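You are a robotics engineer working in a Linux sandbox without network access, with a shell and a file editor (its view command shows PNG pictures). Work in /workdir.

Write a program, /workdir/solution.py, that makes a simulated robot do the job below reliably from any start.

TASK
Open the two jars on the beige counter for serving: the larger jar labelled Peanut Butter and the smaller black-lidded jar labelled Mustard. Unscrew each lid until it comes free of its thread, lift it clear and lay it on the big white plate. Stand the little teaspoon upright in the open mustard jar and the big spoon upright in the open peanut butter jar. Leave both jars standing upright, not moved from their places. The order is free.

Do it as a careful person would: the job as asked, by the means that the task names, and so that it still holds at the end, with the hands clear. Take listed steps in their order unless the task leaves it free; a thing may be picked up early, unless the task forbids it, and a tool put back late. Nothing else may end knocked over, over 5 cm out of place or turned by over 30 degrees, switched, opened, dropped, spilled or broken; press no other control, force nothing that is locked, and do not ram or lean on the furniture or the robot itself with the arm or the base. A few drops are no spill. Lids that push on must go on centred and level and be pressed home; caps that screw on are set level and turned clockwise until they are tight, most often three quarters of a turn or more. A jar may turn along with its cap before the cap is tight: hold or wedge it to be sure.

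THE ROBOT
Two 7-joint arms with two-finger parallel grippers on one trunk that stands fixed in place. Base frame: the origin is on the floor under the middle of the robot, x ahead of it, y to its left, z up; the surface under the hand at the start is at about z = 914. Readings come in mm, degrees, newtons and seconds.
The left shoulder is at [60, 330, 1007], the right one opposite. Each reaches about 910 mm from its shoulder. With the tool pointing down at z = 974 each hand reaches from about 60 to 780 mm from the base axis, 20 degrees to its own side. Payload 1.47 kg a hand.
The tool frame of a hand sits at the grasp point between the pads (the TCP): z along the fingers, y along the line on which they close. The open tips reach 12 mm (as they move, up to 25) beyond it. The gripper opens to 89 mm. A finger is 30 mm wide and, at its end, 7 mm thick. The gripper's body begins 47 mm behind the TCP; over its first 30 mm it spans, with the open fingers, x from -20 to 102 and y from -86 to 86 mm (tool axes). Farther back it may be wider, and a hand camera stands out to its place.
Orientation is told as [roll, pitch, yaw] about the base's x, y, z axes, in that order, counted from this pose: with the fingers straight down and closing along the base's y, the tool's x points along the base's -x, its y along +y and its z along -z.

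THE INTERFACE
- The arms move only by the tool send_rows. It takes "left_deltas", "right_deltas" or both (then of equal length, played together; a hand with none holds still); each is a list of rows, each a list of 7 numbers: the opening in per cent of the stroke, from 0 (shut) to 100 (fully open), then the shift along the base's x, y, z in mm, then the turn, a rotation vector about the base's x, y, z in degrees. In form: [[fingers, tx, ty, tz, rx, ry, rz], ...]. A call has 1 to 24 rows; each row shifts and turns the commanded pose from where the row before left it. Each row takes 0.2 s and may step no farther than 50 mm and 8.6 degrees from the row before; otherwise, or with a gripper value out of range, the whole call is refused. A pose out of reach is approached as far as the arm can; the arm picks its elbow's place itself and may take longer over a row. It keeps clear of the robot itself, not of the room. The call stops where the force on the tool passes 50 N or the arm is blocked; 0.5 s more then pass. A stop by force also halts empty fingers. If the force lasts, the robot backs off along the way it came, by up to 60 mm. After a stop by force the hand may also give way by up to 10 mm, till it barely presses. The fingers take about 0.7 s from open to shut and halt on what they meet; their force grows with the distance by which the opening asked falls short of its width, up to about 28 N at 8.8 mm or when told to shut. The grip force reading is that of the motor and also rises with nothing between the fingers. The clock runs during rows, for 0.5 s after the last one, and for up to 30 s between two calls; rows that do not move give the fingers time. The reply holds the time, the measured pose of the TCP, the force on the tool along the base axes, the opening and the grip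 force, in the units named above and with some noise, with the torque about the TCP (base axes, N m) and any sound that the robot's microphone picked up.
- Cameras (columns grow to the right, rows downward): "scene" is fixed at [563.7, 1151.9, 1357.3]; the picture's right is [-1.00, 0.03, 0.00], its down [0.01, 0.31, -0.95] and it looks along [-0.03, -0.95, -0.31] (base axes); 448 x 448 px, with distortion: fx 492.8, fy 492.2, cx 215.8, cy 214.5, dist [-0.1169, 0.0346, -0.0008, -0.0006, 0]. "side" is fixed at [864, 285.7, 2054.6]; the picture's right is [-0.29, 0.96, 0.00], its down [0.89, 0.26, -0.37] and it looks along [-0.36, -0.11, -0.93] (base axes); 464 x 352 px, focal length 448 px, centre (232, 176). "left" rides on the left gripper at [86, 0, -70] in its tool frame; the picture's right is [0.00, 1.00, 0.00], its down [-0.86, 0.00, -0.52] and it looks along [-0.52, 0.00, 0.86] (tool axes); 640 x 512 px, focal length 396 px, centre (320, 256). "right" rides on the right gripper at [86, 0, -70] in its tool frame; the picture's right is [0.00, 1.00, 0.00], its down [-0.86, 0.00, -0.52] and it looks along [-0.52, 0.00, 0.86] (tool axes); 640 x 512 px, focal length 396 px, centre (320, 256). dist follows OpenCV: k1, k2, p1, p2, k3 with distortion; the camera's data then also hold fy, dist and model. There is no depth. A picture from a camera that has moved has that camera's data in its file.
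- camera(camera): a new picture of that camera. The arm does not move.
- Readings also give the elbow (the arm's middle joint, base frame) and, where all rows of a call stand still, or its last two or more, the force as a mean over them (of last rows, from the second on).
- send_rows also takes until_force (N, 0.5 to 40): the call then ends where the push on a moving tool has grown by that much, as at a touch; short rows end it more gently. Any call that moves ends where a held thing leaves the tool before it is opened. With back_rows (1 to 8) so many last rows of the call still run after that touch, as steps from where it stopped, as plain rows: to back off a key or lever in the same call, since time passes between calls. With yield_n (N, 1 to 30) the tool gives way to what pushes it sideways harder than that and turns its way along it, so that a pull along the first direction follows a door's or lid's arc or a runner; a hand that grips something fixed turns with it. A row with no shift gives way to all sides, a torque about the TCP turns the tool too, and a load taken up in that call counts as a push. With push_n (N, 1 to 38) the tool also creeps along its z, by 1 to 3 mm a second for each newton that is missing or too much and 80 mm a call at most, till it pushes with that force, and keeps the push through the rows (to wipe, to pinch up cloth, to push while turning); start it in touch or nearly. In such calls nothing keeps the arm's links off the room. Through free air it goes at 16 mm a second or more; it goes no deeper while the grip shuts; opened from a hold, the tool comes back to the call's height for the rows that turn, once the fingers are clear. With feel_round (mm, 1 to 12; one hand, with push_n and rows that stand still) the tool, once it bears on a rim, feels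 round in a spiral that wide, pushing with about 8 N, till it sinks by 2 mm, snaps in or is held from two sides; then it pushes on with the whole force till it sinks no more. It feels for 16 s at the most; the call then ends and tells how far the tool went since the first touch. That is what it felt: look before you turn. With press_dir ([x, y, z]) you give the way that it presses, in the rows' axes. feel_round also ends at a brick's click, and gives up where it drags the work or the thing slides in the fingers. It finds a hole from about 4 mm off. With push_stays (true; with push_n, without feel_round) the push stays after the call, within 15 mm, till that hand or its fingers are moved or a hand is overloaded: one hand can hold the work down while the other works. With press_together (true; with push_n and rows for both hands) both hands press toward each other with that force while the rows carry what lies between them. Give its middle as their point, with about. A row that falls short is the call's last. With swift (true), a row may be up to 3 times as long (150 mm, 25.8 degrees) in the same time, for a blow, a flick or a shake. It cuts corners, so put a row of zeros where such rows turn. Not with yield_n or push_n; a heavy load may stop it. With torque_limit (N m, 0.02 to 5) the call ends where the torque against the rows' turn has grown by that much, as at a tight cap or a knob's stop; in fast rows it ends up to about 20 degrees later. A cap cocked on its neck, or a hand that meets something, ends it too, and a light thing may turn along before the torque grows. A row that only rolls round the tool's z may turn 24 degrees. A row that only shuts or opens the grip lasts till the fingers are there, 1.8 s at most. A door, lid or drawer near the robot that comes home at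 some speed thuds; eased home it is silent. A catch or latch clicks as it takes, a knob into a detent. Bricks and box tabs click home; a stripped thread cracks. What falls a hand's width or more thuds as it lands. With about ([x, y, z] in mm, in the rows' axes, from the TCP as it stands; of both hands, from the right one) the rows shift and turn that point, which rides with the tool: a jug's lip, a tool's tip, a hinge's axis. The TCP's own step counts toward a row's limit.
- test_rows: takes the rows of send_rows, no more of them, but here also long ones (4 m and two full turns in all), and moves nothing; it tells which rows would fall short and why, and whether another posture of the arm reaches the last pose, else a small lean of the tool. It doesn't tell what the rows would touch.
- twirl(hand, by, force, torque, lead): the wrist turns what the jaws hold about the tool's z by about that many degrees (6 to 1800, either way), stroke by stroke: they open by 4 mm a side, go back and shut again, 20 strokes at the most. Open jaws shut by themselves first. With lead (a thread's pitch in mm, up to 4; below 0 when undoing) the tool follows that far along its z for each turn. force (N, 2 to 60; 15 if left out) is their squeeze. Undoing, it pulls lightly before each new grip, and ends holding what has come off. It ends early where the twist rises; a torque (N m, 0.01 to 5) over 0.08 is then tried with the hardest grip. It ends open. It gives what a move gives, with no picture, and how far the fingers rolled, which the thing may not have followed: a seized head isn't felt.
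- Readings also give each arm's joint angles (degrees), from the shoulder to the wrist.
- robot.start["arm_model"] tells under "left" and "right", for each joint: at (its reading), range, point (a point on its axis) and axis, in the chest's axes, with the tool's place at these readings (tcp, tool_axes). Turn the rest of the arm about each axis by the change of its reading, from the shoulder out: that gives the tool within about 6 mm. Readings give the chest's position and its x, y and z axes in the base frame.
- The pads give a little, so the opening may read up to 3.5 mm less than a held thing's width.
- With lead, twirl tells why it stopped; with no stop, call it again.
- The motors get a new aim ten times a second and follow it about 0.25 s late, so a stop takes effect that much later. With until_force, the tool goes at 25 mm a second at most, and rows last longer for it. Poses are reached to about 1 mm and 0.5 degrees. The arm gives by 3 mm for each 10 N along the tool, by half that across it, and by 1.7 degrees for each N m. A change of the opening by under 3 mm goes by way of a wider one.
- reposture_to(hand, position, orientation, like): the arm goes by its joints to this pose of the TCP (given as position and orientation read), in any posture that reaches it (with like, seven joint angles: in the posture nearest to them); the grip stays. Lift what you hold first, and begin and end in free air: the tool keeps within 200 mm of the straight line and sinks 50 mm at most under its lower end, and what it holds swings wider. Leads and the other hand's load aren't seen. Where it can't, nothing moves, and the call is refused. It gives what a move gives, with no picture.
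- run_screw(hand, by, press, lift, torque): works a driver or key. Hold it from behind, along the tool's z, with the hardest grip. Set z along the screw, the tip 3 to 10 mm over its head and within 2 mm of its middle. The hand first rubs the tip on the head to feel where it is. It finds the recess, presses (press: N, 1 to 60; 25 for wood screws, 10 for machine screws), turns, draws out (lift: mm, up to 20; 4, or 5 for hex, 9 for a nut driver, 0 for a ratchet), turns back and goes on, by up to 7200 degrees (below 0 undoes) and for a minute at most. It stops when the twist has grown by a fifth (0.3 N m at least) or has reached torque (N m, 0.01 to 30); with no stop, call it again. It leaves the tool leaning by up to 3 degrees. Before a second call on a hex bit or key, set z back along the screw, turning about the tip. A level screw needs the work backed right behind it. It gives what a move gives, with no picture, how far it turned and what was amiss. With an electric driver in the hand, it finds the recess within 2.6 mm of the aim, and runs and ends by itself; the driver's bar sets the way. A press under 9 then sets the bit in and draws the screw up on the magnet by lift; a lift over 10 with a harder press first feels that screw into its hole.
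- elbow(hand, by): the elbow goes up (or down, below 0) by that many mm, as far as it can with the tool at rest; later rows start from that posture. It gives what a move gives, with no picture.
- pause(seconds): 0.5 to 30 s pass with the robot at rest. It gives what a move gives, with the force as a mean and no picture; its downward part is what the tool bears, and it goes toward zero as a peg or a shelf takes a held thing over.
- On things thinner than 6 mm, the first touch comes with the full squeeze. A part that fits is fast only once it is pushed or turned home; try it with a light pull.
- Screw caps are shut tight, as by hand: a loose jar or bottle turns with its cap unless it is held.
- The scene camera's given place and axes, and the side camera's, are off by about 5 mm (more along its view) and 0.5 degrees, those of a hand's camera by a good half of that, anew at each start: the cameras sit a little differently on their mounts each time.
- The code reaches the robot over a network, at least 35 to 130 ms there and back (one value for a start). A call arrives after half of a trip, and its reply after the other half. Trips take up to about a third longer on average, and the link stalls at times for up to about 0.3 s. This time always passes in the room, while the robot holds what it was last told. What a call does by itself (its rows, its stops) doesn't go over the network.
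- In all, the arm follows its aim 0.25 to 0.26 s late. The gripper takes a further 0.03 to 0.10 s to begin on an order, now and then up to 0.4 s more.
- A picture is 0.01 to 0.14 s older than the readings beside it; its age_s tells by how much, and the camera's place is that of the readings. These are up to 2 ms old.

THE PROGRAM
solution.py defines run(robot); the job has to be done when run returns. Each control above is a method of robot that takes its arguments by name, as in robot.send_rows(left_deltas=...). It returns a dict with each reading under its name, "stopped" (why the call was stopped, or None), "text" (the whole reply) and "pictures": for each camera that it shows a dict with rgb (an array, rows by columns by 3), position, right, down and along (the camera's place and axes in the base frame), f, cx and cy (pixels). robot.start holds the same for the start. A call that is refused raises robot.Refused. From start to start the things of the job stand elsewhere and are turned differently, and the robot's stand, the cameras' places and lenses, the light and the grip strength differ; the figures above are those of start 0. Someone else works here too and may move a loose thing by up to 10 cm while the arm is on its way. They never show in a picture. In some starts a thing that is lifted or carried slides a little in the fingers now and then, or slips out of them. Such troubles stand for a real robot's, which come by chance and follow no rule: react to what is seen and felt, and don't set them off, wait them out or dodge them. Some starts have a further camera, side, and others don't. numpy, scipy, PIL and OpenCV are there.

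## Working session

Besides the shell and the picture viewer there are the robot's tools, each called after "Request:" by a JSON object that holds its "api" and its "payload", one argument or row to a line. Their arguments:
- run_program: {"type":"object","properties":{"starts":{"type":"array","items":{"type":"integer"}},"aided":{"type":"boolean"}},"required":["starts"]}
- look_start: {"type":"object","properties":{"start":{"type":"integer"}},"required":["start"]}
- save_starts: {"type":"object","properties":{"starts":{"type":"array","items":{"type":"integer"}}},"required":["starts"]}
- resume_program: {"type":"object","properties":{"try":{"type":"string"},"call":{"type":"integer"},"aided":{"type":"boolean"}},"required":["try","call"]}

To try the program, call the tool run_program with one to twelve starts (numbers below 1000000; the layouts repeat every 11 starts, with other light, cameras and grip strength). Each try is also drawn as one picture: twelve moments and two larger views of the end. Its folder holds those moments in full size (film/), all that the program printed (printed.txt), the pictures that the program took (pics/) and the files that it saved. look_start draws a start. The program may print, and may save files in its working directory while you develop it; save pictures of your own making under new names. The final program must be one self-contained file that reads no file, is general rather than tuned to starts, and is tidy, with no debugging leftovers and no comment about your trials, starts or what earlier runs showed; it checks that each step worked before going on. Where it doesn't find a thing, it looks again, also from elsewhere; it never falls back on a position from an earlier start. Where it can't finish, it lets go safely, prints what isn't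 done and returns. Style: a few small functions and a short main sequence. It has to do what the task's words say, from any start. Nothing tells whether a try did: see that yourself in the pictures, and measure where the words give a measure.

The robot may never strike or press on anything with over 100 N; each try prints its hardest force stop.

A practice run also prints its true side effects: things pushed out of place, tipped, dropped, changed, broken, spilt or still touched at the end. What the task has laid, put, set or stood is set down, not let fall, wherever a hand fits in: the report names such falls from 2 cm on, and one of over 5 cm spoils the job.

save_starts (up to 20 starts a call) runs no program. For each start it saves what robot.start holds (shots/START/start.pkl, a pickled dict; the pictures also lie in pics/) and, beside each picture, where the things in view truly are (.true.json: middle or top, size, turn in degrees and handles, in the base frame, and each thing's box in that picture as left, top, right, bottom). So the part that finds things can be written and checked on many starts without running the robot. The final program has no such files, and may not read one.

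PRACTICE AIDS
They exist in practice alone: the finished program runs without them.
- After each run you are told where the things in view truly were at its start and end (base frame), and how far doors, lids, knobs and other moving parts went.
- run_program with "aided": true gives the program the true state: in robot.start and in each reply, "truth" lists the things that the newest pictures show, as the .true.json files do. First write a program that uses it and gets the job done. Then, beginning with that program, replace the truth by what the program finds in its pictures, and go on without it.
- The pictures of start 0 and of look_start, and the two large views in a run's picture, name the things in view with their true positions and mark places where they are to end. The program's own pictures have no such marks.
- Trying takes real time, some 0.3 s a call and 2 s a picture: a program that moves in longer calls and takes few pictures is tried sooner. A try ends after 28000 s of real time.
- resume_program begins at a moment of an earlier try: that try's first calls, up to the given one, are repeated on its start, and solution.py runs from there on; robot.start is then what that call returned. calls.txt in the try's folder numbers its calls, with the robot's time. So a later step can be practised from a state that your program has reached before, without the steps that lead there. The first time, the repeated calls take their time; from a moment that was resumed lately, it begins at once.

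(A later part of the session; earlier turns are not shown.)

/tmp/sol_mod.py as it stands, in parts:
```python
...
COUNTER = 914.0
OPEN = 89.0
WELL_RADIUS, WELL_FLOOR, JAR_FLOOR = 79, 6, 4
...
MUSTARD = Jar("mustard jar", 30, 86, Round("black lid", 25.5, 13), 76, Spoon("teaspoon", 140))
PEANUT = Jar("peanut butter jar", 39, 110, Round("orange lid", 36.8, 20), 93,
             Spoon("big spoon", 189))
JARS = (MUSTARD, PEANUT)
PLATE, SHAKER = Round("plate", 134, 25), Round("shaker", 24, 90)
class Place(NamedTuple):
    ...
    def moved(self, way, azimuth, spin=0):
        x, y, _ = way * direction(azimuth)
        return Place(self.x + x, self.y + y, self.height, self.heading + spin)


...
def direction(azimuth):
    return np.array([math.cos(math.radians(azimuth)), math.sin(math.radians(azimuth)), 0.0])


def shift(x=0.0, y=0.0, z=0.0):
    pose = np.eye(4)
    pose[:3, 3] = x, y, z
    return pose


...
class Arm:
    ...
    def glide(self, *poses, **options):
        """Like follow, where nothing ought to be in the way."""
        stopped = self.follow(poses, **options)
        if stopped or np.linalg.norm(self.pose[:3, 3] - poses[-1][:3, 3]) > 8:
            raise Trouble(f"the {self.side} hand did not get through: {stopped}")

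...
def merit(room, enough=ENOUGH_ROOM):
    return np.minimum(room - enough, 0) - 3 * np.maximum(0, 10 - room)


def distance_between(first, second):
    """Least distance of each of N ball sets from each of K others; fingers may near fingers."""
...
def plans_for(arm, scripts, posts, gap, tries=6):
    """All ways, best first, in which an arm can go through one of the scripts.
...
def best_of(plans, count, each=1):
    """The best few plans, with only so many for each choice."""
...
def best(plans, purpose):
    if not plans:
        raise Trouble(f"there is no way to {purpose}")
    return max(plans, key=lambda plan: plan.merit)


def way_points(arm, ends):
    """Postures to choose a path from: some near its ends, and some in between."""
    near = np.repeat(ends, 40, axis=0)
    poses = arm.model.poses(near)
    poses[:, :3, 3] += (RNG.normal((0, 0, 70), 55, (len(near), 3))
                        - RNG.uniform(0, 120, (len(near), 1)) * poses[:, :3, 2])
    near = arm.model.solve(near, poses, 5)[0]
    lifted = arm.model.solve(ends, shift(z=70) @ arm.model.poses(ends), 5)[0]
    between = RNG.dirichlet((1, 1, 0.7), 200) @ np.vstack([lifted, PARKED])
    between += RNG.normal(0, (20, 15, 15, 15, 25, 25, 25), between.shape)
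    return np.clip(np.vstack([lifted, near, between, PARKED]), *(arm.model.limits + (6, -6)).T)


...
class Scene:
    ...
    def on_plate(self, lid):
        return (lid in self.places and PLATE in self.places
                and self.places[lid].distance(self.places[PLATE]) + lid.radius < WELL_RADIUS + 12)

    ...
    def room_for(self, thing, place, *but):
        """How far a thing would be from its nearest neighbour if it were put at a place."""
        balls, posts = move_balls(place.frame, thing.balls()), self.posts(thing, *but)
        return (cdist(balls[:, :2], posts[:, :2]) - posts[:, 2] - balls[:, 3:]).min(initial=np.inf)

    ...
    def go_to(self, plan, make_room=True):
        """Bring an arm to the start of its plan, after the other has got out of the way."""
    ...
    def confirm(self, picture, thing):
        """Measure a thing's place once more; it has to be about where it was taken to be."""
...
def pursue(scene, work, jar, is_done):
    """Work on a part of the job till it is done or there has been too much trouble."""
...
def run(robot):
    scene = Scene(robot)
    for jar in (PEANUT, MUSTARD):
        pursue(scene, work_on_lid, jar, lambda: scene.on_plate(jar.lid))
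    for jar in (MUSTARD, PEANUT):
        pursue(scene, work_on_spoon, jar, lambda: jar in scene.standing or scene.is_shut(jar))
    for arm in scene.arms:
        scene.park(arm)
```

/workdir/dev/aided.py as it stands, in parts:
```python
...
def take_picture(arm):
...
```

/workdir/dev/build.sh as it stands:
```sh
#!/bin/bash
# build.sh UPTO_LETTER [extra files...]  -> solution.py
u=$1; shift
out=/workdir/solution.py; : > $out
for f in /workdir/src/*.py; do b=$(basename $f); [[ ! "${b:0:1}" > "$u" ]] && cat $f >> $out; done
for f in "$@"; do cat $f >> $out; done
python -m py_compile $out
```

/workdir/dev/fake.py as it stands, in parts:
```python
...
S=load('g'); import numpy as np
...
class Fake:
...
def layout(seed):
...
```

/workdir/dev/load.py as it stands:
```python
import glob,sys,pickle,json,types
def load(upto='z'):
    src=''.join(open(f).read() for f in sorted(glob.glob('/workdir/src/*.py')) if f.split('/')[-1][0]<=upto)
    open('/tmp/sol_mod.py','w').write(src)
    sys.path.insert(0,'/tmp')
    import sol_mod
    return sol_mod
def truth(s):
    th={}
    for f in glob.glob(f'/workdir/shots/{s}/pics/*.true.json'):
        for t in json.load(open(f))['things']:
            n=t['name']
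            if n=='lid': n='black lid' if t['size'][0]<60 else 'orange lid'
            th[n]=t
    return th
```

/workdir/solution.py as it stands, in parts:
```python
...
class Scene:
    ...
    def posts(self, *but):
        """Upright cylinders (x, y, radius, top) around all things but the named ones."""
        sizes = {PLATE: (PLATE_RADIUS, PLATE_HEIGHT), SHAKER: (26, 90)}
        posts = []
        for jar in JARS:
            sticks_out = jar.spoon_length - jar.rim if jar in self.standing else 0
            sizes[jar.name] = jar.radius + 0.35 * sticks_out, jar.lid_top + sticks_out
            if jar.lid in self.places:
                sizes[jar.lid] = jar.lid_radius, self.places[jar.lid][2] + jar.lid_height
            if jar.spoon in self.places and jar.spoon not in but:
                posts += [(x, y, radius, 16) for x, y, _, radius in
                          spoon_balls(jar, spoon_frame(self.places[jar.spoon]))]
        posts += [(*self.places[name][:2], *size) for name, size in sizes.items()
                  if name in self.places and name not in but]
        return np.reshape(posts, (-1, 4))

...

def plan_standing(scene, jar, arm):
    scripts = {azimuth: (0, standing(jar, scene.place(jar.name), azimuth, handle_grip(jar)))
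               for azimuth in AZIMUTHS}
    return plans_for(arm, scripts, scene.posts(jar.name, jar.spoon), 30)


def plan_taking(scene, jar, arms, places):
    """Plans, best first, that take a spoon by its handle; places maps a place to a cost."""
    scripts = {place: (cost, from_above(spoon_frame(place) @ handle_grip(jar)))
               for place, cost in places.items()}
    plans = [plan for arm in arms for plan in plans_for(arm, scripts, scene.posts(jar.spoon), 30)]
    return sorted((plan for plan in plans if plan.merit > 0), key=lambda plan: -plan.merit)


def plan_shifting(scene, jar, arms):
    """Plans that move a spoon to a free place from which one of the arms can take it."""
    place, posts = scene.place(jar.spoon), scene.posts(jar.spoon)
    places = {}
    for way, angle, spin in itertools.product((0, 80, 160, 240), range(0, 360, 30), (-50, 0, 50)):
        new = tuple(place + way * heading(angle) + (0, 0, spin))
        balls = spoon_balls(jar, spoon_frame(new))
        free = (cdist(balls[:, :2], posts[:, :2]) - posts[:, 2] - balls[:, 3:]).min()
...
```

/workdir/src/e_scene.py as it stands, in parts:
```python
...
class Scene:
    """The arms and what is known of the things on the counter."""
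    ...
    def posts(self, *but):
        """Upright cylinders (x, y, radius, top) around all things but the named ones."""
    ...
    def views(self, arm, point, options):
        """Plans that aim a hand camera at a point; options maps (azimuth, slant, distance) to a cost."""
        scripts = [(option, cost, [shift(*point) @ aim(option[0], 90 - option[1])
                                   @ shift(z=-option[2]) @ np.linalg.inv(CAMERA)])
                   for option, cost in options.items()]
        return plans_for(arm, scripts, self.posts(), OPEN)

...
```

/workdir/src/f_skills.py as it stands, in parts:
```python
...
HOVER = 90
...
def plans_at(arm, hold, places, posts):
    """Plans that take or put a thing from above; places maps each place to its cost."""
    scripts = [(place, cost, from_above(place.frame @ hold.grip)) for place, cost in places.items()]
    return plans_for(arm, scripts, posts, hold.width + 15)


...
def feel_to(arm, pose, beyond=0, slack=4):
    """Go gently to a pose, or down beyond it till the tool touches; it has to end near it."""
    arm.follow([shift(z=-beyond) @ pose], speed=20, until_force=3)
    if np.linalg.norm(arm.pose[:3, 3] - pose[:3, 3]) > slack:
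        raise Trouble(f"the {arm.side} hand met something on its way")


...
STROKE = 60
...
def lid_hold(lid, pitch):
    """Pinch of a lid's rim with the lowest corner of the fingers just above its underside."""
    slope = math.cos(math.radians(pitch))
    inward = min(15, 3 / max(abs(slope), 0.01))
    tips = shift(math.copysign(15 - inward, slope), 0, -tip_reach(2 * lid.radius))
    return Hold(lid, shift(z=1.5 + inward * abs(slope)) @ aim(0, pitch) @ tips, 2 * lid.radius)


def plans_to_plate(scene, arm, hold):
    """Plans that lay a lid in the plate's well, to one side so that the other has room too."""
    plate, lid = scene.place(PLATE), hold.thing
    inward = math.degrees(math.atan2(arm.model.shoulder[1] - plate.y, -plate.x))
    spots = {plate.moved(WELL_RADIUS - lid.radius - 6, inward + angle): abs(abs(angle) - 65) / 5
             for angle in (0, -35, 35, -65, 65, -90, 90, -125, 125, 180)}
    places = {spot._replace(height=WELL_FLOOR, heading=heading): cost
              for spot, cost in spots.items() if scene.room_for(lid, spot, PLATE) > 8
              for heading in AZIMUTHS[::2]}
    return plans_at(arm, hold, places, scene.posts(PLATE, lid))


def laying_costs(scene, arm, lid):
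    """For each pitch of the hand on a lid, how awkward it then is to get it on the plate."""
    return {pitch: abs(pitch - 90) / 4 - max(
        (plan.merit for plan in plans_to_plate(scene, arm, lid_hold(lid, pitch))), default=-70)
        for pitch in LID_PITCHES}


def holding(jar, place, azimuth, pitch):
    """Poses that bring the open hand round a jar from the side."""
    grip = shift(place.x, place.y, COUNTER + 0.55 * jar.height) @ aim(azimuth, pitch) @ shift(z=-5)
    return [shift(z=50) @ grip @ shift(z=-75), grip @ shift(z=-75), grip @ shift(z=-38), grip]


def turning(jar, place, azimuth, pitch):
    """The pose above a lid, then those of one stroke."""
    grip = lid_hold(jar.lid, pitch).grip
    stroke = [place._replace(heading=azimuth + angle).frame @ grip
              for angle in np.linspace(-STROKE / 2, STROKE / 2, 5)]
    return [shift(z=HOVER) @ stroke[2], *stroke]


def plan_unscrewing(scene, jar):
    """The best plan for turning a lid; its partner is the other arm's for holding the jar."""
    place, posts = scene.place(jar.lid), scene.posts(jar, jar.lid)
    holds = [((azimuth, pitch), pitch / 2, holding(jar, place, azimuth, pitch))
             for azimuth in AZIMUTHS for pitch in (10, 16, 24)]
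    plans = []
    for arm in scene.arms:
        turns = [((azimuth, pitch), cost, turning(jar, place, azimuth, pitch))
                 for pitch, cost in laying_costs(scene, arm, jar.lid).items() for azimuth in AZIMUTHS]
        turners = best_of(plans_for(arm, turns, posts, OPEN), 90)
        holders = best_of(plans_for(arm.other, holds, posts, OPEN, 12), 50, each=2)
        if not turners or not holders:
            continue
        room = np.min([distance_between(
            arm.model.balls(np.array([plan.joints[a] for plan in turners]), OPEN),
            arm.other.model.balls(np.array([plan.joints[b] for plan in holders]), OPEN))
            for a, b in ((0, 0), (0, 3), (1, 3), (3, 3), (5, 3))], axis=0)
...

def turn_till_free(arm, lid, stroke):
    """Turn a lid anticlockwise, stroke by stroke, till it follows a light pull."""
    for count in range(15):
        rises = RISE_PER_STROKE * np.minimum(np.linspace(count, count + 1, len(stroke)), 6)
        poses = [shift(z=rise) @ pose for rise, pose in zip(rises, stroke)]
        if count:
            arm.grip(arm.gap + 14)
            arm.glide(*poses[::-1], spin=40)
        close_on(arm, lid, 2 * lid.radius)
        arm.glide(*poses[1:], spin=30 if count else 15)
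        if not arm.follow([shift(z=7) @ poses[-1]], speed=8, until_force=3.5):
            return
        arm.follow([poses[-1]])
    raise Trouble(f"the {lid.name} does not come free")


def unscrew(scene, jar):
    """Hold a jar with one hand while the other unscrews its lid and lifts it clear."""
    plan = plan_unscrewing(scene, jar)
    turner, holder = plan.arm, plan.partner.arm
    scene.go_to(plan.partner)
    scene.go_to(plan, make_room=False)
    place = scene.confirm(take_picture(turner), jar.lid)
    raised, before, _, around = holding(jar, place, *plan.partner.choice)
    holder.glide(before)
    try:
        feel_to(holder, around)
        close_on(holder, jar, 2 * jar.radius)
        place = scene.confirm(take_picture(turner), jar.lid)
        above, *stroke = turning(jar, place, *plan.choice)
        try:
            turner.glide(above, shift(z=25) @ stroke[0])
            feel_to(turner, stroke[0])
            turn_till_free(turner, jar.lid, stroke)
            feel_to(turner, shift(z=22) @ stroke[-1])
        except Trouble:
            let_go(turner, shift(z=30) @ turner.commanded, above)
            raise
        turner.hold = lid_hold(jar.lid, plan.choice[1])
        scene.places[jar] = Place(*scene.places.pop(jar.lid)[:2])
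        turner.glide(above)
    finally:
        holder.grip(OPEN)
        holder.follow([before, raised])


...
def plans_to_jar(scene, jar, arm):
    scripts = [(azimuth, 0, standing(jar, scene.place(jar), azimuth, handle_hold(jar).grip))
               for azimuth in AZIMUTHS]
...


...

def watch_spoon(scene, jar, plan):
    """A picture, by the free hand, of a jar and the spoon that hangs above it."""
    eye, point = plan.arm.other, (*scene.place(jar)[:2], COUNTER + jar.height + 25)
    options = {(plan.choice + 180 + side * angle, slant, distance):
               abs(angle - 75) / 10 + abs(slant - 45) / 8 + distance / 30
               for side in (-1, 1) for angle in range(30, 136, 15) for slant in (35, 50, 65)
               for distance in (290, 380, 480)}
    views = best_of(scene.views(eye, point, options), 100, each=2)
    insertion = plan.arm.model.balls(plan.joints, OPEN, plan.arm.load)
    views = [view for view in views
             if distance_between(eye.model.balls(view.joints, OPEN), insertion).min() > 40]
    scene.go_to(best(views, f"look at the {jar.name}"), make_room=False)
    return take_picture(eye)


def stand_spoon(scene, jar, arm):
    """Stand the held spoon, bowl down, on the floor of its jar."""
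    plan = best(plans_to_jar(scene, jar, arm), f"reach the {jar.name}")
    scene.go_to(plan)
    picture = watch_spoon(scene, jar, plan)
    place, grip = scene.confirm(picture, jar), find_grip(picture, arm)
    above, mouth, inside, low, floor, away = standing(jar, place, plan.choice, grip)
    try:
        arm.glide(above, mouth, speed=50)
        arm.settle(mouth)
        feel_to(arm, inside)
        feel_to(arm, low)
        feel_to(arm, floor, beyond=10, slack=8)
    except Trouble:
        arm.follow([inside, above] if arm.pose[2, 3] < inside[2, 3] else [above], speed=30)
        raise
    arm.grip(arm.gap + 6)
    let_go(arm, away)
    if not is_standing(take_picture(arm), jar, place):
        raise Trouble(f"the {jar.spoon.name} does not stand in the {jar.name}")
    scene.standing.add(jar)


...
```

View /tmp/m.png

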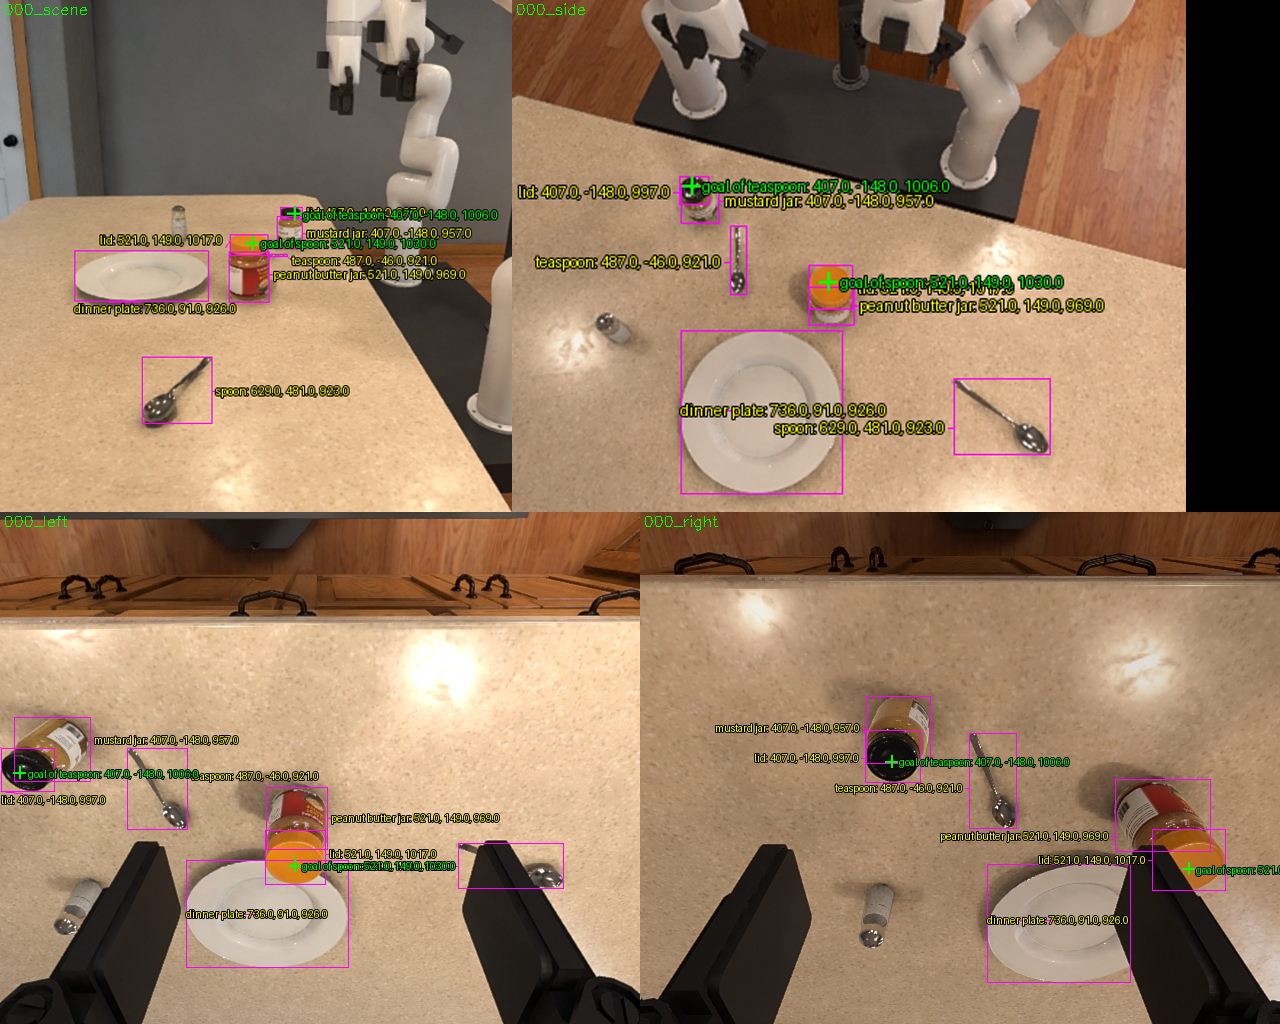

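```bash
cd /workdir; python - <<'E'
import sys; sys.path.insert(0,'dev')
from load import *
for s in range(9):
    a,b=truth(s),truth(s+11)
    print(s,[(k[:6],[round(x-y) for x,y in zip(a[k]['centre'],b[k]['centre'])]) for k in a if k in b])
    st=pickle.load(open(f'shots/{s}/start.pkl','rb'));st2=pickle.load(open(f'shots/{s+11}/start.pkl','rb'))
    print('   ',st['chest position'],st2['chest position'],st['left_position'],st2['left_position'],list(st['pictures']),list(st2['pictures']))
E
export OMP_NUM_THREADS=1; (python dev/fake.py 1 -v > /tmp/f1.txt 2>&1 &  python dev/fake.py 4 -v > /tmp/f4.txt 2>&1; wait); cut -c1-200 /tmp/f1.txt | head -40; cut -c1-200 /tmp/f4.txt | head -50
```

```text
0 [('peanut', [0, 0, 0]), ('dinner', [0, 0, 0]), ('mustar', [0, 0, 0]), ('teaspo', [0, 0, 0]), ('spoon', [0, 0, 0]), ('black ', [0, 0, 0]), ('orange', [0, 0, 0])]
    [-0.1, 0.0, 1007.0] [-0.1, 0.1, 1006.9] [265.5, 179.7, 1302.5] [346.1, 183.2, 1215.1] ['scene', 'right', 'left', 'side'] ['scene', 'right', 'left', 'side']
1 [('peanut', [0, 0, 0]), ('dinner', [0, 0, 0]), ('mustar', [0, 0, 0]), ('teaspo', [0, 0, 0]), ('spoon', [0, 0, 0]), ('black ', [0, 0, 0])]
    [-0.0, 0.0, 1007.0] [0.0, 0.1, 1007.1] [254.9, 549.7, 1301.8] [324.2, 219.2, 1239.1] ['scene', 'right', 'left', 'side'] ['scene', 'right', 'left', 'side']
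2 [('peanut', [0, 0, 0]), ('dinner', [0, 0, 0]), ('mustar', [0, 0, 0]), ('teaspo', [0, 0, 0]), ('spoon', [0, 0, 0]), ('orange', [0, 0, 0]), ('black ', [0, 0, 0])]
    [0.1, -0.1, 1007.2] [-0.1, 0.0, 1006.9] [317.1, -45.2, 1215.0] [318.1, -37.7, 1214.9] ['scene', 'right', 'left', 'side'] ['scene', 'right', 'left', 'side']
3 [('peanut', [0, 0, 0]), ('dinner', [0, 0, 0]), ('mustar', [0, 0, 0]), ('teaspo', [0, 0, 0]), ('spoon', [0, 0, 0]), ('black ', [0, 0, 0]), ('orange', [0, 0, 0])]
    [0.1, -0.0, 1006.9] [-0.0, -0.1, 1006.9] [281.4, 153.1, 1308.7] [349.6, 176.5, 1265.0] ['scene', 'right', 'left', 'side'] ['scene', 'right', 'left', 'side']
4 [('peanut', [0, 0, 0]), ('dinner', [0, 0, 0]), ('mustar', [0, 0, 0]), ('teaspo', [0, 0, 0]), ('spoon', [0, 0, 0]), ('black ', [0, 0, 0]), ('orange', [0, 0, 0])]
    [0.1, 0.1, 1006.8] [-0.0, -0.0, 1007.1] [270.1, 283.0, 1270.2] [363.3, 286.9, 1243.7] ['scene', 'right', 'left', 'side'] ['scene', 'right', 'left', 'side']
5 [('peanut', [0, 0, 0]), ('dinner', [0, 0, 0]), ('mustar', [0, 0, 0]), ('teaspo', [0, 0, 0]), ('spoon', [0, 0, 0]), ('black ', [0, 0, 0]), ('orange', [0, 0, 0])]
    [0.0, -0.1, 1007.1] [0.1, -0.0, 1006.8] [305.3, 96.4, 1266.4] [283.8, 149.2, 1290.3] ['scene', 'right', 'left', 'side'] ['scene', 'right', 'left', 'side']
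6 [('peanut', [0, 0, 0]), ('dinner', [0, 0, 0]), ('mustar', [0, 0, 0]), ('teaspo', [0, 0, 0]), ('spoon', [0, 0, 0]), ('black ', [0, 0, 0]), ('orange', [0, 0, 0])]
    [0.1, -0.0, 1006.8] [-0.1, 0.1, 1007.0] [344.2, 186.5, 1252.3] [334.2, 204.7, 1214.7] ['scene', 'right', 'left', 'side'] ['scene', 'right', 'left', 'side']
7 [('peanut', [0, 0, 0]), ('dinner', [0, 0, 0]), ('mustar', [0, 0, 0]), ('teaspo', [0, 0, 0]), ('spoon', [0, 0, 0]), ('black ', [0, 0, 0]), ('orange', [0, 0, 0])]
    [-0.0, -0.2, 1007.1] [-0.1, -0.1, 1007.0] [284.1, 147.7, 1315.8] [352.8, 170.2, 1242.8] ['scene', 'right', 'left', 'side'] ['scene', 'right', 'left', 'side']
8 [('peanut', [0, 0, 0]), ('dinner', [0, 0, 0]), ('mustar', [0, 0, 0]), ('teaspo', [0, 0, 0]), ('spoon', [0, 0, 0]), ('black ', [0, 0, 0]), ('orange', [0, 0, 0])]
    [-0.1, -0.1, 1007.0] [-0.0, -0.2, 1007.0] [460.2, 49.5, 1241.3] [458.7, 61.7, 1215.0] ['scene', 'right', 'left', 'side'] ['scene', 'right', 'left', 'side']
seed 1 lids [True, True] spoons 1 time 281 calls 172 cpu 27 armroom 6 limit 25  aside 1 shift 1 {'there is no way to look at the peanut butter jar.': 5}
{'peanut butter jar': [651.0, 298.0, 0.0, 0.0], 'plate': [689.0, 30.0, 0.0, 0.0], 'mustard jar': [423.0, -221.0, 0.0, 0.0], 'teaspoon': [565.0, -275.0, 0.0, 46.0], 'big spoon': [801.0, 497.0, 0.0, -90
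[11] recover  ->  cpu 0.6 
[11] plan_unscrewing peanut butter jar -> <left [90, 105] merit -28.4><right [60, 10] merit -16.5> cpu 5.5 
[66] unscrew peanut butter jar ->  cpu 6.8 
[78] put_down left [662.0, 6.0, 6.0, 90.0] ->  cpu 0.1 z 1032.2 gap 89.0
[78] lay_lid left ->  cpu 0.5 z 1032.2 gap 89.0
[78] plan_unscrewing mustard jar -> <left [75, 105] merit -31.0><right [75, 16] merit -15.8> cpu 5.7 
[129] unscrew mustard jar ->  cpu 6.7 
[138] put_down left [688.0, 77.0, 6.0, 90.0] ->  cpu 0.1 z 1037.1 gap 89.0
[138] lay_lid left ->  cpu 0.3 z 1037.1 gap 89.0
[152] pick_up <right [565.0, -275.0, 0.0, 46.0] merit -3.9> hold teaspoon ->  cpu 0.3 
[173] stand_spoon mustard jar right ->  cpu 1.2 z 1046.0 gap 89.0
[185] pick_up <left [801.0, 497.0, 0.0, -90.0] merit -19.7><left [695.0, 480.0, 0.0, -45.0] merit -10.7> hold big spoon ->  cpu 0.4 
[193] put_down left [695.0, 480.0, 0.0, -45.0] ->  cpu 0.1 z 1033.8 gap 89.0
[193] shift_spoon peanut butter jar ->  cpu 1.8 
[205] pick_up <left [695.0, 480.0, 0.0, -45.0] merit -2.8> hold big spoon ->  cpu 0.2 
[213] stand_spoon  peanut butter jar left !! Trouble('there is no way to look at the peanut butter jar')
Trouble: there is no way to look at the peanut butter jar.
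[222] recover  ->  cpu 0.7 
[224] stand_spoon  peanut butter jar left !! Trouble('there is no way to look at the peanut butter jar')
Trouble: there is no way to look at the peanut butter jar.
[233] recover  ->  cpu 0.7 
[236] stand_spoon  peanut butter jar left !! Trouble('there is no way to look at the peanut butter jar')
Trouble: there is no way to look at the peanut butter jar.
[245] recover  ->  cpu 0.6 
[247] stand_spoon  peanut butter jar left !! Trouble('there is no way to look at the peanut butter jar')
Trouble: there is no way to look at the peanut butter jar.
[256] recover  ->  cpu 0.6 
[258] stand_spoon  peanut butter jar left !! Trouble('there is no way to look at the peanut butter jar')
Trouble: there is no way to look at the peanut butter jar.
[268] recover  ->  cpu 0.6 
[278] put_down left [500.0, 0.0, 0.0, 90.0] ->  cpu 0.1 z 1029.0 gap 89.0
[278] set_aside left ->  cpu 0.8 z 1029.0 gap 89.0
seed 4 lids [False, True] spoons 2 time 319 calls 205 cpu 37 armroom 4 limit 14 ['follow:289', 'glide:296', 'unscrew:801', 'work_on_lid:836'] aside 7 shift 0 {}
{'peanut butter jar': [564.0, 266.0, 0.0, 0.0], 'plate': [879.0, 240.0, 0.0, 0.0], 'mustard jar': [533.0, 101.0, 0.0, 0.0], 'teaspoon': [573.0, -97.0, 0.0, 12.0], 'big spoon': [521.0, 456.0, 0.0, -90.
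[11] recover  ->  cpu 0.6 
[11] plan_unscrewing peanut butter jar -> <left [225, 60] merit -34.6><right [15, 10] merit -10.0> cpu 3.5 
[67] unscrew peanut butter jar ->  cpu 5.4 
[83] put_down left [852.0, 264.0, 6.0, 0.0] ->  cpu 0.1 z 1034.1 gap 89.0
[83] lay_lid left ->  cpu 2.5 z 1034.1 gap 89.0
[83] plan_unscrewing mustard jar -> <left [90, 105] merit -94.1><right [90, 16] merit -15.7> cpu 4.8 
[136] unscrew mustard jar ->  cpu 5.9 
[146] put_down left [630.0, 0.0, 0.0, 90.0] ->  cpu 0.1 z 1031.1 gap 89.0
[146] set_aside left ->  cpu 1.1 z 1031.1 gap 89.0
[146] lay_lid left ->  cpu 1.1 z 1031.1 gap 89.0
[154] pick_up <left [630.0, 0.0, 0.0, 90.0] merit -74.5> hold black lid ->  cpu 0.2 
[154] take_lid black lid ->  cpu 1.9 
[162] put_down left [630.0, 0.0, 0.0, 90.0] ->  cpu 0.1 z 1031.1 gap 89.0
[162] set_aside left ->  cpu 0.9 z 1031.1 gap 89.0
[162] lay_lid left ->  cpu 0.9 z 1031.1 gap 89.0
[170] pick_up <left [630.0, 0.0, 0.0, 90.0] merit -74.5> hold black lid ->  cpu 0.2 
[170] take_lid black lid ->  cpu 1.9 
[178] put_down left [630.0, 0.0, 0.0, 90.0] ->  cpu 0.1 z 1031.1 gap 89.0
[178] set_aside left ->  cpu 1.0 z 1031.1 gap 89.0
[178] lay_lid left ->  cpu 1.0 z 1031.1 gap 89.0
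[186] pick_up <left [630.0, 0.0, 0.0, 90.0] merit -74.5> hold black lid ->  cpu 0.2 
[186] take_lid black lid ->  cpu 1.9 
[194] put_down left [630.0, 0.0, 0.0, 90.0] ->  cpu 0.1 z 1031.1 gap 89.0
[194] set_aside left ->  cpu 0.9 z 1031.1 gap 89.0
[194] lay_lid left ->  cpu 0.9 z 1031.1 gap 89.0
[202] pick_up <left [630.0, 0.0, 0.0, 90.0] merit -74.4> hold black lid ->  cpu 0.2 
[202] take_lid black lid ->  cpu 1.8 
[210] put_down left [630.0, 0.0, 0.0, 90.0] ->  cpu 0.1 z 1031.1 gap 89.0
[210] set_aside left ->  cpu 1.0 z 1031.1 gap 89.0
[210] lay_lid left ->  cpu 1.0 z 1031.1 gap 89.0
[218] pick_up <left [630.0, 0.0, 0.0, 90.0] merit -74.5> hold black lid ->  cpu 0.2 
[218] take_lid black lid ->  cpu 1.9 
[225] put_down left [630.0, 0.0, 0.0, 90.0] ->  cpu 0.1 z 1031.1 gap 89.0
[225] set_aside left ->  cpu 0.9 z 1031.1 gap 89.0
[225] lay_lid left ->  cpu 0.9 z 1031.1 gap 89.0
[234] pick_up <left [630.0, 0.0, 0.0, 90.0] merit -74.4> hold black lid ->  cpu 0.2 
[234] take_lid black lid ->  cpu 1.9 
[241] put_down left [630.0, 0.0, 0.0, 90.0] ->  cpu 0.1 z 1031.1 gap 89.0
[241] set_aside left ->  cpu 1.0 z 1031.1 gap 89.0
[241] lay_lid left ->  cpu 1.0 z 1031.1 gap 89.0
[254] pick_up <left [573.0, -97.0, 0.0, 12.0] merit -3.8> hold teaspoon ->  cpu 0.2 
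[275] stand_spoon mustard jar left ->  cpu 0.9 z 1046.0 gap 89.0
[286] pick_up <left [521.0, 456.0, 0.0, -90.0] merit -1.6> hold big spoon ->  cpu 1.1 
[309] stand_spoon peanut butter jar left ->  cpu 1.1 z 1069.9 gap 89.0
```

```bash
cd /workdir; cat > /tmp/d1.py <<'E'
import sys; sys.path.insert(0,'/workdir/dev')
from fake import *
st,P=layout(4); r=Fake(st,P); sc=S.Scene(r); sc.places=dict(P)
arm=sc.arms[0]
del sc.places[S.PEANUT.lid]
plate=P[S.PLATE]
inward = math.degrees(math.atan2(arm.model.shoulder[1] - plate.y, -plate.x))
for lid in (S.PEANUT.lid,S.MUSTARD.lid):
  for pitch in (75,60,52,45,35,25):
    hold=S.lid_hold(lid,pitch); row=[]
    for ang in (0,-35,35,-65,65,-90,90,-125,125,180):
        spot=plate.moved(S.WELL_RADIUS-lid.radius-6,inward+ang)
        pl=S.plans_at(arm,hold,{spot._replace(height=6,heading=h):0 for h in range(-60,61,10)},sc.posts(S.PLATE,lid))
        row.append(f'{pl[0].merit:4.0f}@{pl[0].choice.heading:3d}' if pl else '   --   ')
    print(lid.name[:5],pitch,*row)
E
OMP_NUM_THREADS=1 python /tmp/d1.py
```

```text
orang 75    --       --       --       --       --       --       --       --       --       --   
orang 60   -2@-10   -4@-10   -4@-10    --       --       --       --       --       --       --   
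orang 52   -2@-40   -2@-30   -2@-30   -2@-10   -2@-30   -3@-10   -3@-10    --       --       --   
orang 45   -1@-40   -1@-30   -2@-50   -2@-30   -2@-40   -2@-30   -2@-30   -3@-20   -2@-20  -14@-10
orang 35   -1@-50   -1@-40   -1@-50   -1@-40   -3@ 30   -3@-40   -2@-50   -2@-30   -2@-40   -3@ 10
orang 25  -13@-60  -13@-50  -13@-60  -13@-50  -13@-60  -13@-50  -13@-50  -13@-40  -14@-50  -13@-40
black 75    --       --       --       --       --       --       --       --       --       --   
black 60   -2@-30   -2@-20   -2@-20    --       --       --       --       --       --       --   
black 52   -2@-40   -2@-40   -2@-40   -2@-30   -2@-30   -2@-10   -2@-10    --       --       --   
black 45   -1@-40   -1@-40   -2@-50   -2@-40   -3@ 20   -2@-30   -2@-40   -3@-10   -3@-10    --   
black 35   -1@-50   -1@-50   -1@-50   -1@-40   -3@-60   -1@-40   -2@-50   -2@-30   -3@ 20   -3@ 10
black 25  -11@-50  -11@-50  -11@-60  -11@-50  -11@-60  -11@-50  -11@-50  -11@-40  -14@ 30  -13@ 20
```

```bash
cd /workdir; cat > /tmp/d2.py <<'E'
import sys; sys.path.insert(0,'/workdir/dev')
from fake import *
for seed,jar in ((1,S.PEANUT),(9,S.MUSTARD),(3,S.MUSTARD),(8,S.PEANUT)):
  st,P=layout(seed); r=Fake(st,P); sc=S.Scene(r); sc.places=dict(P)
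  for j in S.JARS: del sc.places[j.lid]
  for arm in sc.arms:
    pl=S.best_of(S.plans_to_jar(sc,jar,arm),20)
    print(seed,arm.side,[(p.choice,round(p.merit)) for p in pl])
    if not pl: continue
    point=(*P[jar][:2],S.COUNTER+jar.height+25)
    opts={(az,sl,d):0 for az in range(0,360,15) for sl in (20,35,50,65) for d in (290,380,480,600)}
    v=S.best_of(sc.views(arm.other,point,opts),1000)
    print('   views',sorted({(p.choice[0],p.choice[2]) for p in v if p.merit>-10}))
E
OMP_NUM_THREADS=1 python /tmp/d2.py
```

```text
1 left [(60, -1), (75, -2), (45, -2), (315, -3), (30, -3), (330, -3), (345, -3), (0, -3), (285, -3), (300, -4), (270, -4), (90, -4), (15, -5)]
   views [(0, 290), (0, 380), (0, 480), (0, 600), (15, 290), (15, 380), (15, 480), (15, 600), (30, 290), (30, 380), (30, 480), (30, 600), (45, 290), (45, 380), (45, 480), (45, 600), (60, 290), (60, 380), (60, 480), (60, 600), (75, 290), (75, 380), (75, 480), (75, 600), (90, 290), (90, 380), (90, 480), (90, 600)]
1 right [(75, -3), (15, -5), (45, -7), (30, -7), (60, -8)]
   views [(0, 290), (0, 380), (0, 480), (0, 600), (15, 290), (15, 380), (15, 480), (15, 600), (30, 290), (30, 380), (30, 480), (30, 600), (45, 290), (45, 380), (45, 480), (45, 600), (60, 290), (60, 380), (60, 480), (75, 290), (285, 290), (285, 380), (300, 290), (300, 380), (300, 480), (300, 600), (315, 290), (315, 380), (315, 480), (315, 600), (330, 290), (330, 380), (330, 480), (330, 600), (345, 290), (345, 380), (345, 480), (345, 600)]
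9 left [(345, -5), (330, -7), (285, -10), (0, -20), (270, -23), (315, -24)]
   views [(0, 290), (0, 380), (0, 480), (0, 600), (15, 290), (15, 380), (15, 480), (15, 600), (30, 290), (30, 380), (30, 480), (30, 600), (45, 290), (45, 380), (45, 480), (45, 600), (60, 290), (60, 380), (60, 480), (60, 600), (75, 290), (75, 380), (75, 480), (90, 290), (270, 290), (285, 290), (285, 380), (300, 290), (300, 380), (300, 480), (300, 600), (315, 290), (315, 380), (315, 480), (315, 600), (330, 290), (330, 380), (330, 480), (330, 600), (345, 290), (345, 380), (345, 480), (345, 600)]
9 right [(75, -2), (60, -2), (90, -2), (45, -2), (285, -4), (30, -4), (270, -4), (330, -5), (105, -6), (15, -7), (315, -11), (345, -19), (0, -38)]
   views [(0, 290), (0, 380), (0, 480), (255, 290), (255, 380), (255, 480), (270, 290), (270, 380), (270, 480), (270, 600), (285, 290), (285, 380), (285, 480), (285, 600), (300, 290), (300, 380), (300, 480), (300, 600), (315, 290), (315, 380), (315, 480), (315, 600), (330, 290), (330, 380), (330, 480), (330, 600), (345, 290), (345, 380), (345, 480), (345, 600)]
3 left [(270, -2), (285, -2), (15, -4), (0, -4), (255, -5), (300, -5), (345, -6), (330, -9), (315, -13)]
   views [(0, 290), (0, 380), (0, 480), (0, 600), (15, 290), (15, 380), (15, 480), (15, 600), (30, 290), (30, 380), (30, 480), (30, 600), (45, 290), (45, 380), (45, 480), (45, 600), (60, 290), (60, 380), (60, 480), (60, 600), (75, 290), (75, 380), (75, 480), (75, 600), (90, 290), (90, 380), (300, 290), (300, 380), (315, 290), (315, 380), (315, 480), (315, 600), (330, 290), (330, 380), (330, 480), (330, 600), (345, 290), (345, 380), (345, 480), (345, 600)]
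3 right [(90, -1), (75, -2), (60, -2), (105, -2), (300, -4), (315, -4), (330, -4), (45, -4), (285, -4), (345, -5), (30, -6), (0, -8), (15, -33)]
   views [(0, 290), (0, 380), (0, 480), (0, 600), (15, 290), (15, 380), (15, 480), (255, 290), (270, 290), (270, 380), (270, 480), (270, 600), (285, 290), (285, 380), (285, 480), (285, 600), (300, 290), (300, 380), (300, 480), (300, 600), (315, 290), (315, 380), (315, 480), (315, 600), (330, 290), (330, 380), (330, 480), (330, 600), (345, 290), (345, 380), (345, 480), (345, 600)]
8 left [(255, -2), (270, -2), (285, -3), (300, -6), (315, -15), (15, -18)]
   views [(0, 290), (0, 380), (0, 480), (0, 600), (15, 290), (15, 380), (15, 480), (15, 600), (30, 290), (30, 380), (30, 480), (30, 600), (45, 290), (45, 380), (45, 480), (45, 600), (60, 290), (60, 380), (60, 480), (60, 600), (75, 290), (75, 380), (75, 480), (75, 600), (90, 290), (90, 380), (285, 290), (300, 290), (300, 380), (315, 290), (315, 380), (315, 480), (315, 600), (330, 290), (330, 380), (330, 480), (330, 600), (345, 290), (345, 380), (345, 480), (345, 600)]
8 right [(75, -2), (90, -2), (60, -2), (105, -2), (45, -3), (300, -4), (285, -4), (30, -6), (315, -16), (15, -21)]
   views [(0, 290), (0, 380), (0, 480), (15, 290), (15, 380), (15, 480), (255, 290), (255, 380), (255, 480), (270, 290), (270, 380), (270, 480), (270, 600), (285, 290), (285, 380), (285, 480), (285, 600), (300, 290), (300, 380), (300, 480), (300, 600), (315, 290), (315, 380), (315, 480), (315, 600), (330, 290), (330, 380), (330, 480), (330, 600), (345, 290), (345, 380), (345, 480), (345, 600)]
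```

```bash
cd /workdir; python - <<'E'
import re
p='src/c_plan.py'; s=open(p).read()
s=s.replace('''def way_points(arm, ends):''','''def paired(plans, partners, enough, cost=lambda plan, partner: 0):
    """Good plans, each with a partner's plan at whose end the other arm stays meanwhile."""
    def balls(plan):
        return plan.arm.model.balls(plan.joints, OPEN, plan.arm.load)

    pairs, top = [], -np.inf
    theirs = [balls(partner) for partner in partners]
    for plan in plans:
        own = balls(plan)
        for partner, (centres, radii) in zip(partners, theirs):
            hope = plan.merit + partner.merit - cost(plan, partner)
            if hope <= top or (room := distance_between(own, (centres[-1:], radii)).min()) < 5:
                continue
            room = min(room, distance_between((own[0][[0, -1]], own[1]), (centres, radii)).min())
            if room > enough / 3:
                pairs.append(replace(plan, partner=partner, merit=hope + merit(room, enough)))
                top = max(top, pairs[-1].merit)
    return pairs


def way_points(arm, ends):''')
open(p,'w').write(s)

p='src/f_skills.py'; s=open(p).read()
a=s.index('def plans_to_plate'); b=s.index('def laying_costs')
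s=s[:a]+'''def plans_to_plate(scene, arm, hold):
    """Plans that lay a lid in the plate's well; the first goes far, to leave the other room."""
    plate, lid = scene.place(PLATE), hold.thing
    inward = math.degrees(math.atan2(arm.model.shoulder[1] - plate.y, -plate.x))
    first = not any(scene.on_plate(jar.lid) for jar in JARS if jar.lid != lid)
    angles = (-110, 110, -145, 145) if first else range(-180, 180, 30)
    spots = [plate.moved(WELL_RADIUS - lid.radius - 6, inward + angle) for angle in angles]
    places = {spot._replace(height=WELL_FLOOR, heading=heading): 0
              for spot in spots if scene.room_for(lid, spot, PLATE) > 8 for heading in AZIMUTHS}
    return plans_at(arm, hold, places, scene.posts(PLATE, lid))


'''+s[b:]
a=s.index('def turning'); b=s.index('def turn_till_free')
s=s[:a]+'''def turning(jar, place, azimuth, pitch):
    """Poses that lead down to a lid, through one stroke and up again."""
    grip = lid_hold(jar.lid, pitch).grip
    stroke = [place._replace(heading=azimuth + angle).frame @ grip
              for angle in np.linspace(-STROKE / 2, STROKE / 2, 5)]
    above = shift(z=HOVER) @ stroke[2]
    return [above, shift(z=30) @ stroke[0], *stroke, shift(z=30) @ stroke[-1], above]


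def plan_unscrewing(scene, jar):
    """The best plan for turning a lid; its partner is the other arm's for holding the jar."""
    place, posts = scene.place(jar.lid), scene.posts(jar, jar.lid)
    holds = [((azimuth, pitch), pitch / 2, holding(jar, place, azimuth, pitch))
             for azimuth in range(0, 360, 10) for pitch in (10, 16, 24)]
    plans = []
    for arm in scene.arms:
        turns = [((azimuth, pitch), cost, turning(jar, place, azimuth, pitch))
                 for pitch, cost in laying_costs(scene, arm, jar.lid).items() for azimuth in AZIMUTHS]
        plans += paired(best_of(plans_for(arm, turns, posts, OPEN), 120),
                        best_of(plans_for(arm.other, holds, posts, OPEN, 12), 70, each=2), 16)
    return best(plans, f"unscrew the {jar.lid.name}")


'''+s[b:]
s=s.replace('''        above, *stroke = turning(jar, place, *plan.choice)
        try:
            turner.glide(above, shift(z=25) @ stroke[0])
            feel_to(turner, stroke[0])
            turn_till_free(turner, jar.lid, stroke)
            feel_to(turner, shift(z=22) @ stroke[-1])
''','''        above, near, *stroke, clear, _ = turning(jar, place, *plan.choice)
        try:
            turner.glide(above, near)
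            feel_to(turner, stroke[0])
            turn_till_free(turner, jar.lid, stroke)
            feel_to(turner, clear)
''')
a=s.index('def watch_spoon'); b=s.index('    place, grip = scene.confirm(picture, jar)')
s=s[:a]+'''def plan_standing(scene, jar, arm):
    """The best plan for lowering the spoon; its partner aims the other camera at it, sideways."""
    def cost(plan, view):
        across = abs(direction(plan.choice - view.choice[0])[1])
        return 20 * (1 - across) if across > 0.6 else np.inf

    point = (*scene.place(jar)[:2], COUNTER + jar.height + 25)
    options = {(azimuth, slant, distance): abs(slant - 50) / 5 + distance / 25
               for azimuth in AZIMUTHS for slant in (35, 50, 65) for distance in (290, 380)}
    pairs = paired(best_of(plans_to_jar(scene, jar, arm), 40, each=2),
                   best_of(scene.views(arm.other, point, options), 100), 60, cost)
    return best(pairs, f"reach the {jar.name}")


def stand_spoon(scene, jar, arm):
    """Stand the held spoon, bowl down, on the floor of its jar."""
    plan = plan_standing(scene, jar, arm)
    scene.go_to(plan)
    scene.go_to(plan.partner, make_room=False)
    picture = take_picture(arm.other)
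'''+s[b:]
open(p,'w').write(s)
p='src/g_main.py'; s=open(p).read()
s=s.replace('''    for jar in (PEANUT, MUSTARD):
        pursue(scene, work_on_lid''','''    for jar in JARS:
        pursue(scene, work_on_lid''').replace("for jar in (MUSTARD, PEANUT):","for jar in JARS:")
open(p,'w').write(s)
E
export OMP_NUM_THREADS=1; sed -i "s#/tmp/sol_mod.py#/tmp/sol_mod.py#" dev/load.py; (python dev/fake.py 0 2 4 6 8 10 > /tmp/f1.txt 2>&1 & sleep 2; python dev/fake.py 1 3 5 7 9 > /tmp/f4.txt 2>&1; wait); cat /tmp/f1.txt /tmp/f4.txt | cut -c1-300
```

```text
seed 0 lids [True, True] spoons 2 time 216 calls 127 cpu 20 armroom 14 limit 14  aside 0 shift 0 {}
seed 2 lids [True, True] spoons 2 time 211 calls 127 cpu 14 armroom 13 limit 18  aside 0 shift 0 {}
seed 4 lids [True, True] spoons 2 time 211 calls 124 cpu 15 armroom 6 limit 20  aside 0 shift 0 {}
seed 6 lids [True, True] spoons 2 time 223 calls 127 cpu 28 armroom 14 limit 12  aside 0 shift 0 {}
seed 8 lids [True, True] spoons 2 time 216 calls 126 cpu 16 armroom 11 limit 25  aside 0 shift 0 {}
seed 10 lids [True, True] spoons 2 time 217 calls 135 cpu 19 armroom 6 limit 20  aside 0 shift 1 {}
seed 1 lids [True, True] spoons 2 time 236 calls 139 cpu 19 armroom 14 limit 26  aside 0 shift 1 {}
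seed 3 lids [True, True] spoons 2 time 221 calls 126 cpu 17 armroom 5 limit 12  aside 0 shift 0 {}
seed 5 lids [True, True] spoons 2 time 237 calls 143 cpu 26 armroom 13 limit 12  aside 0 shift 1 {}
seed 7 lids [True, True] spoons 2 time 237 calls 141 cpu 18 armroom 14 limit 32  aside 0 shift 1 {}
seed 9 lids [True, True] spoons 2 time 218 calls 124 cpu 15 armroom 13 limit 25  aside 0 shift 0 {}
```

```bash
cd /workdir; dev/build.sh g dev/st0.py dev/aided.py dev/trace.py; (OMP_NUM_THREADS=1 nohup nice python dev/fake.py $(seq 11 54) > /tmp/f_pert.txt 2>&1 &)
```

```text
(no output)
```

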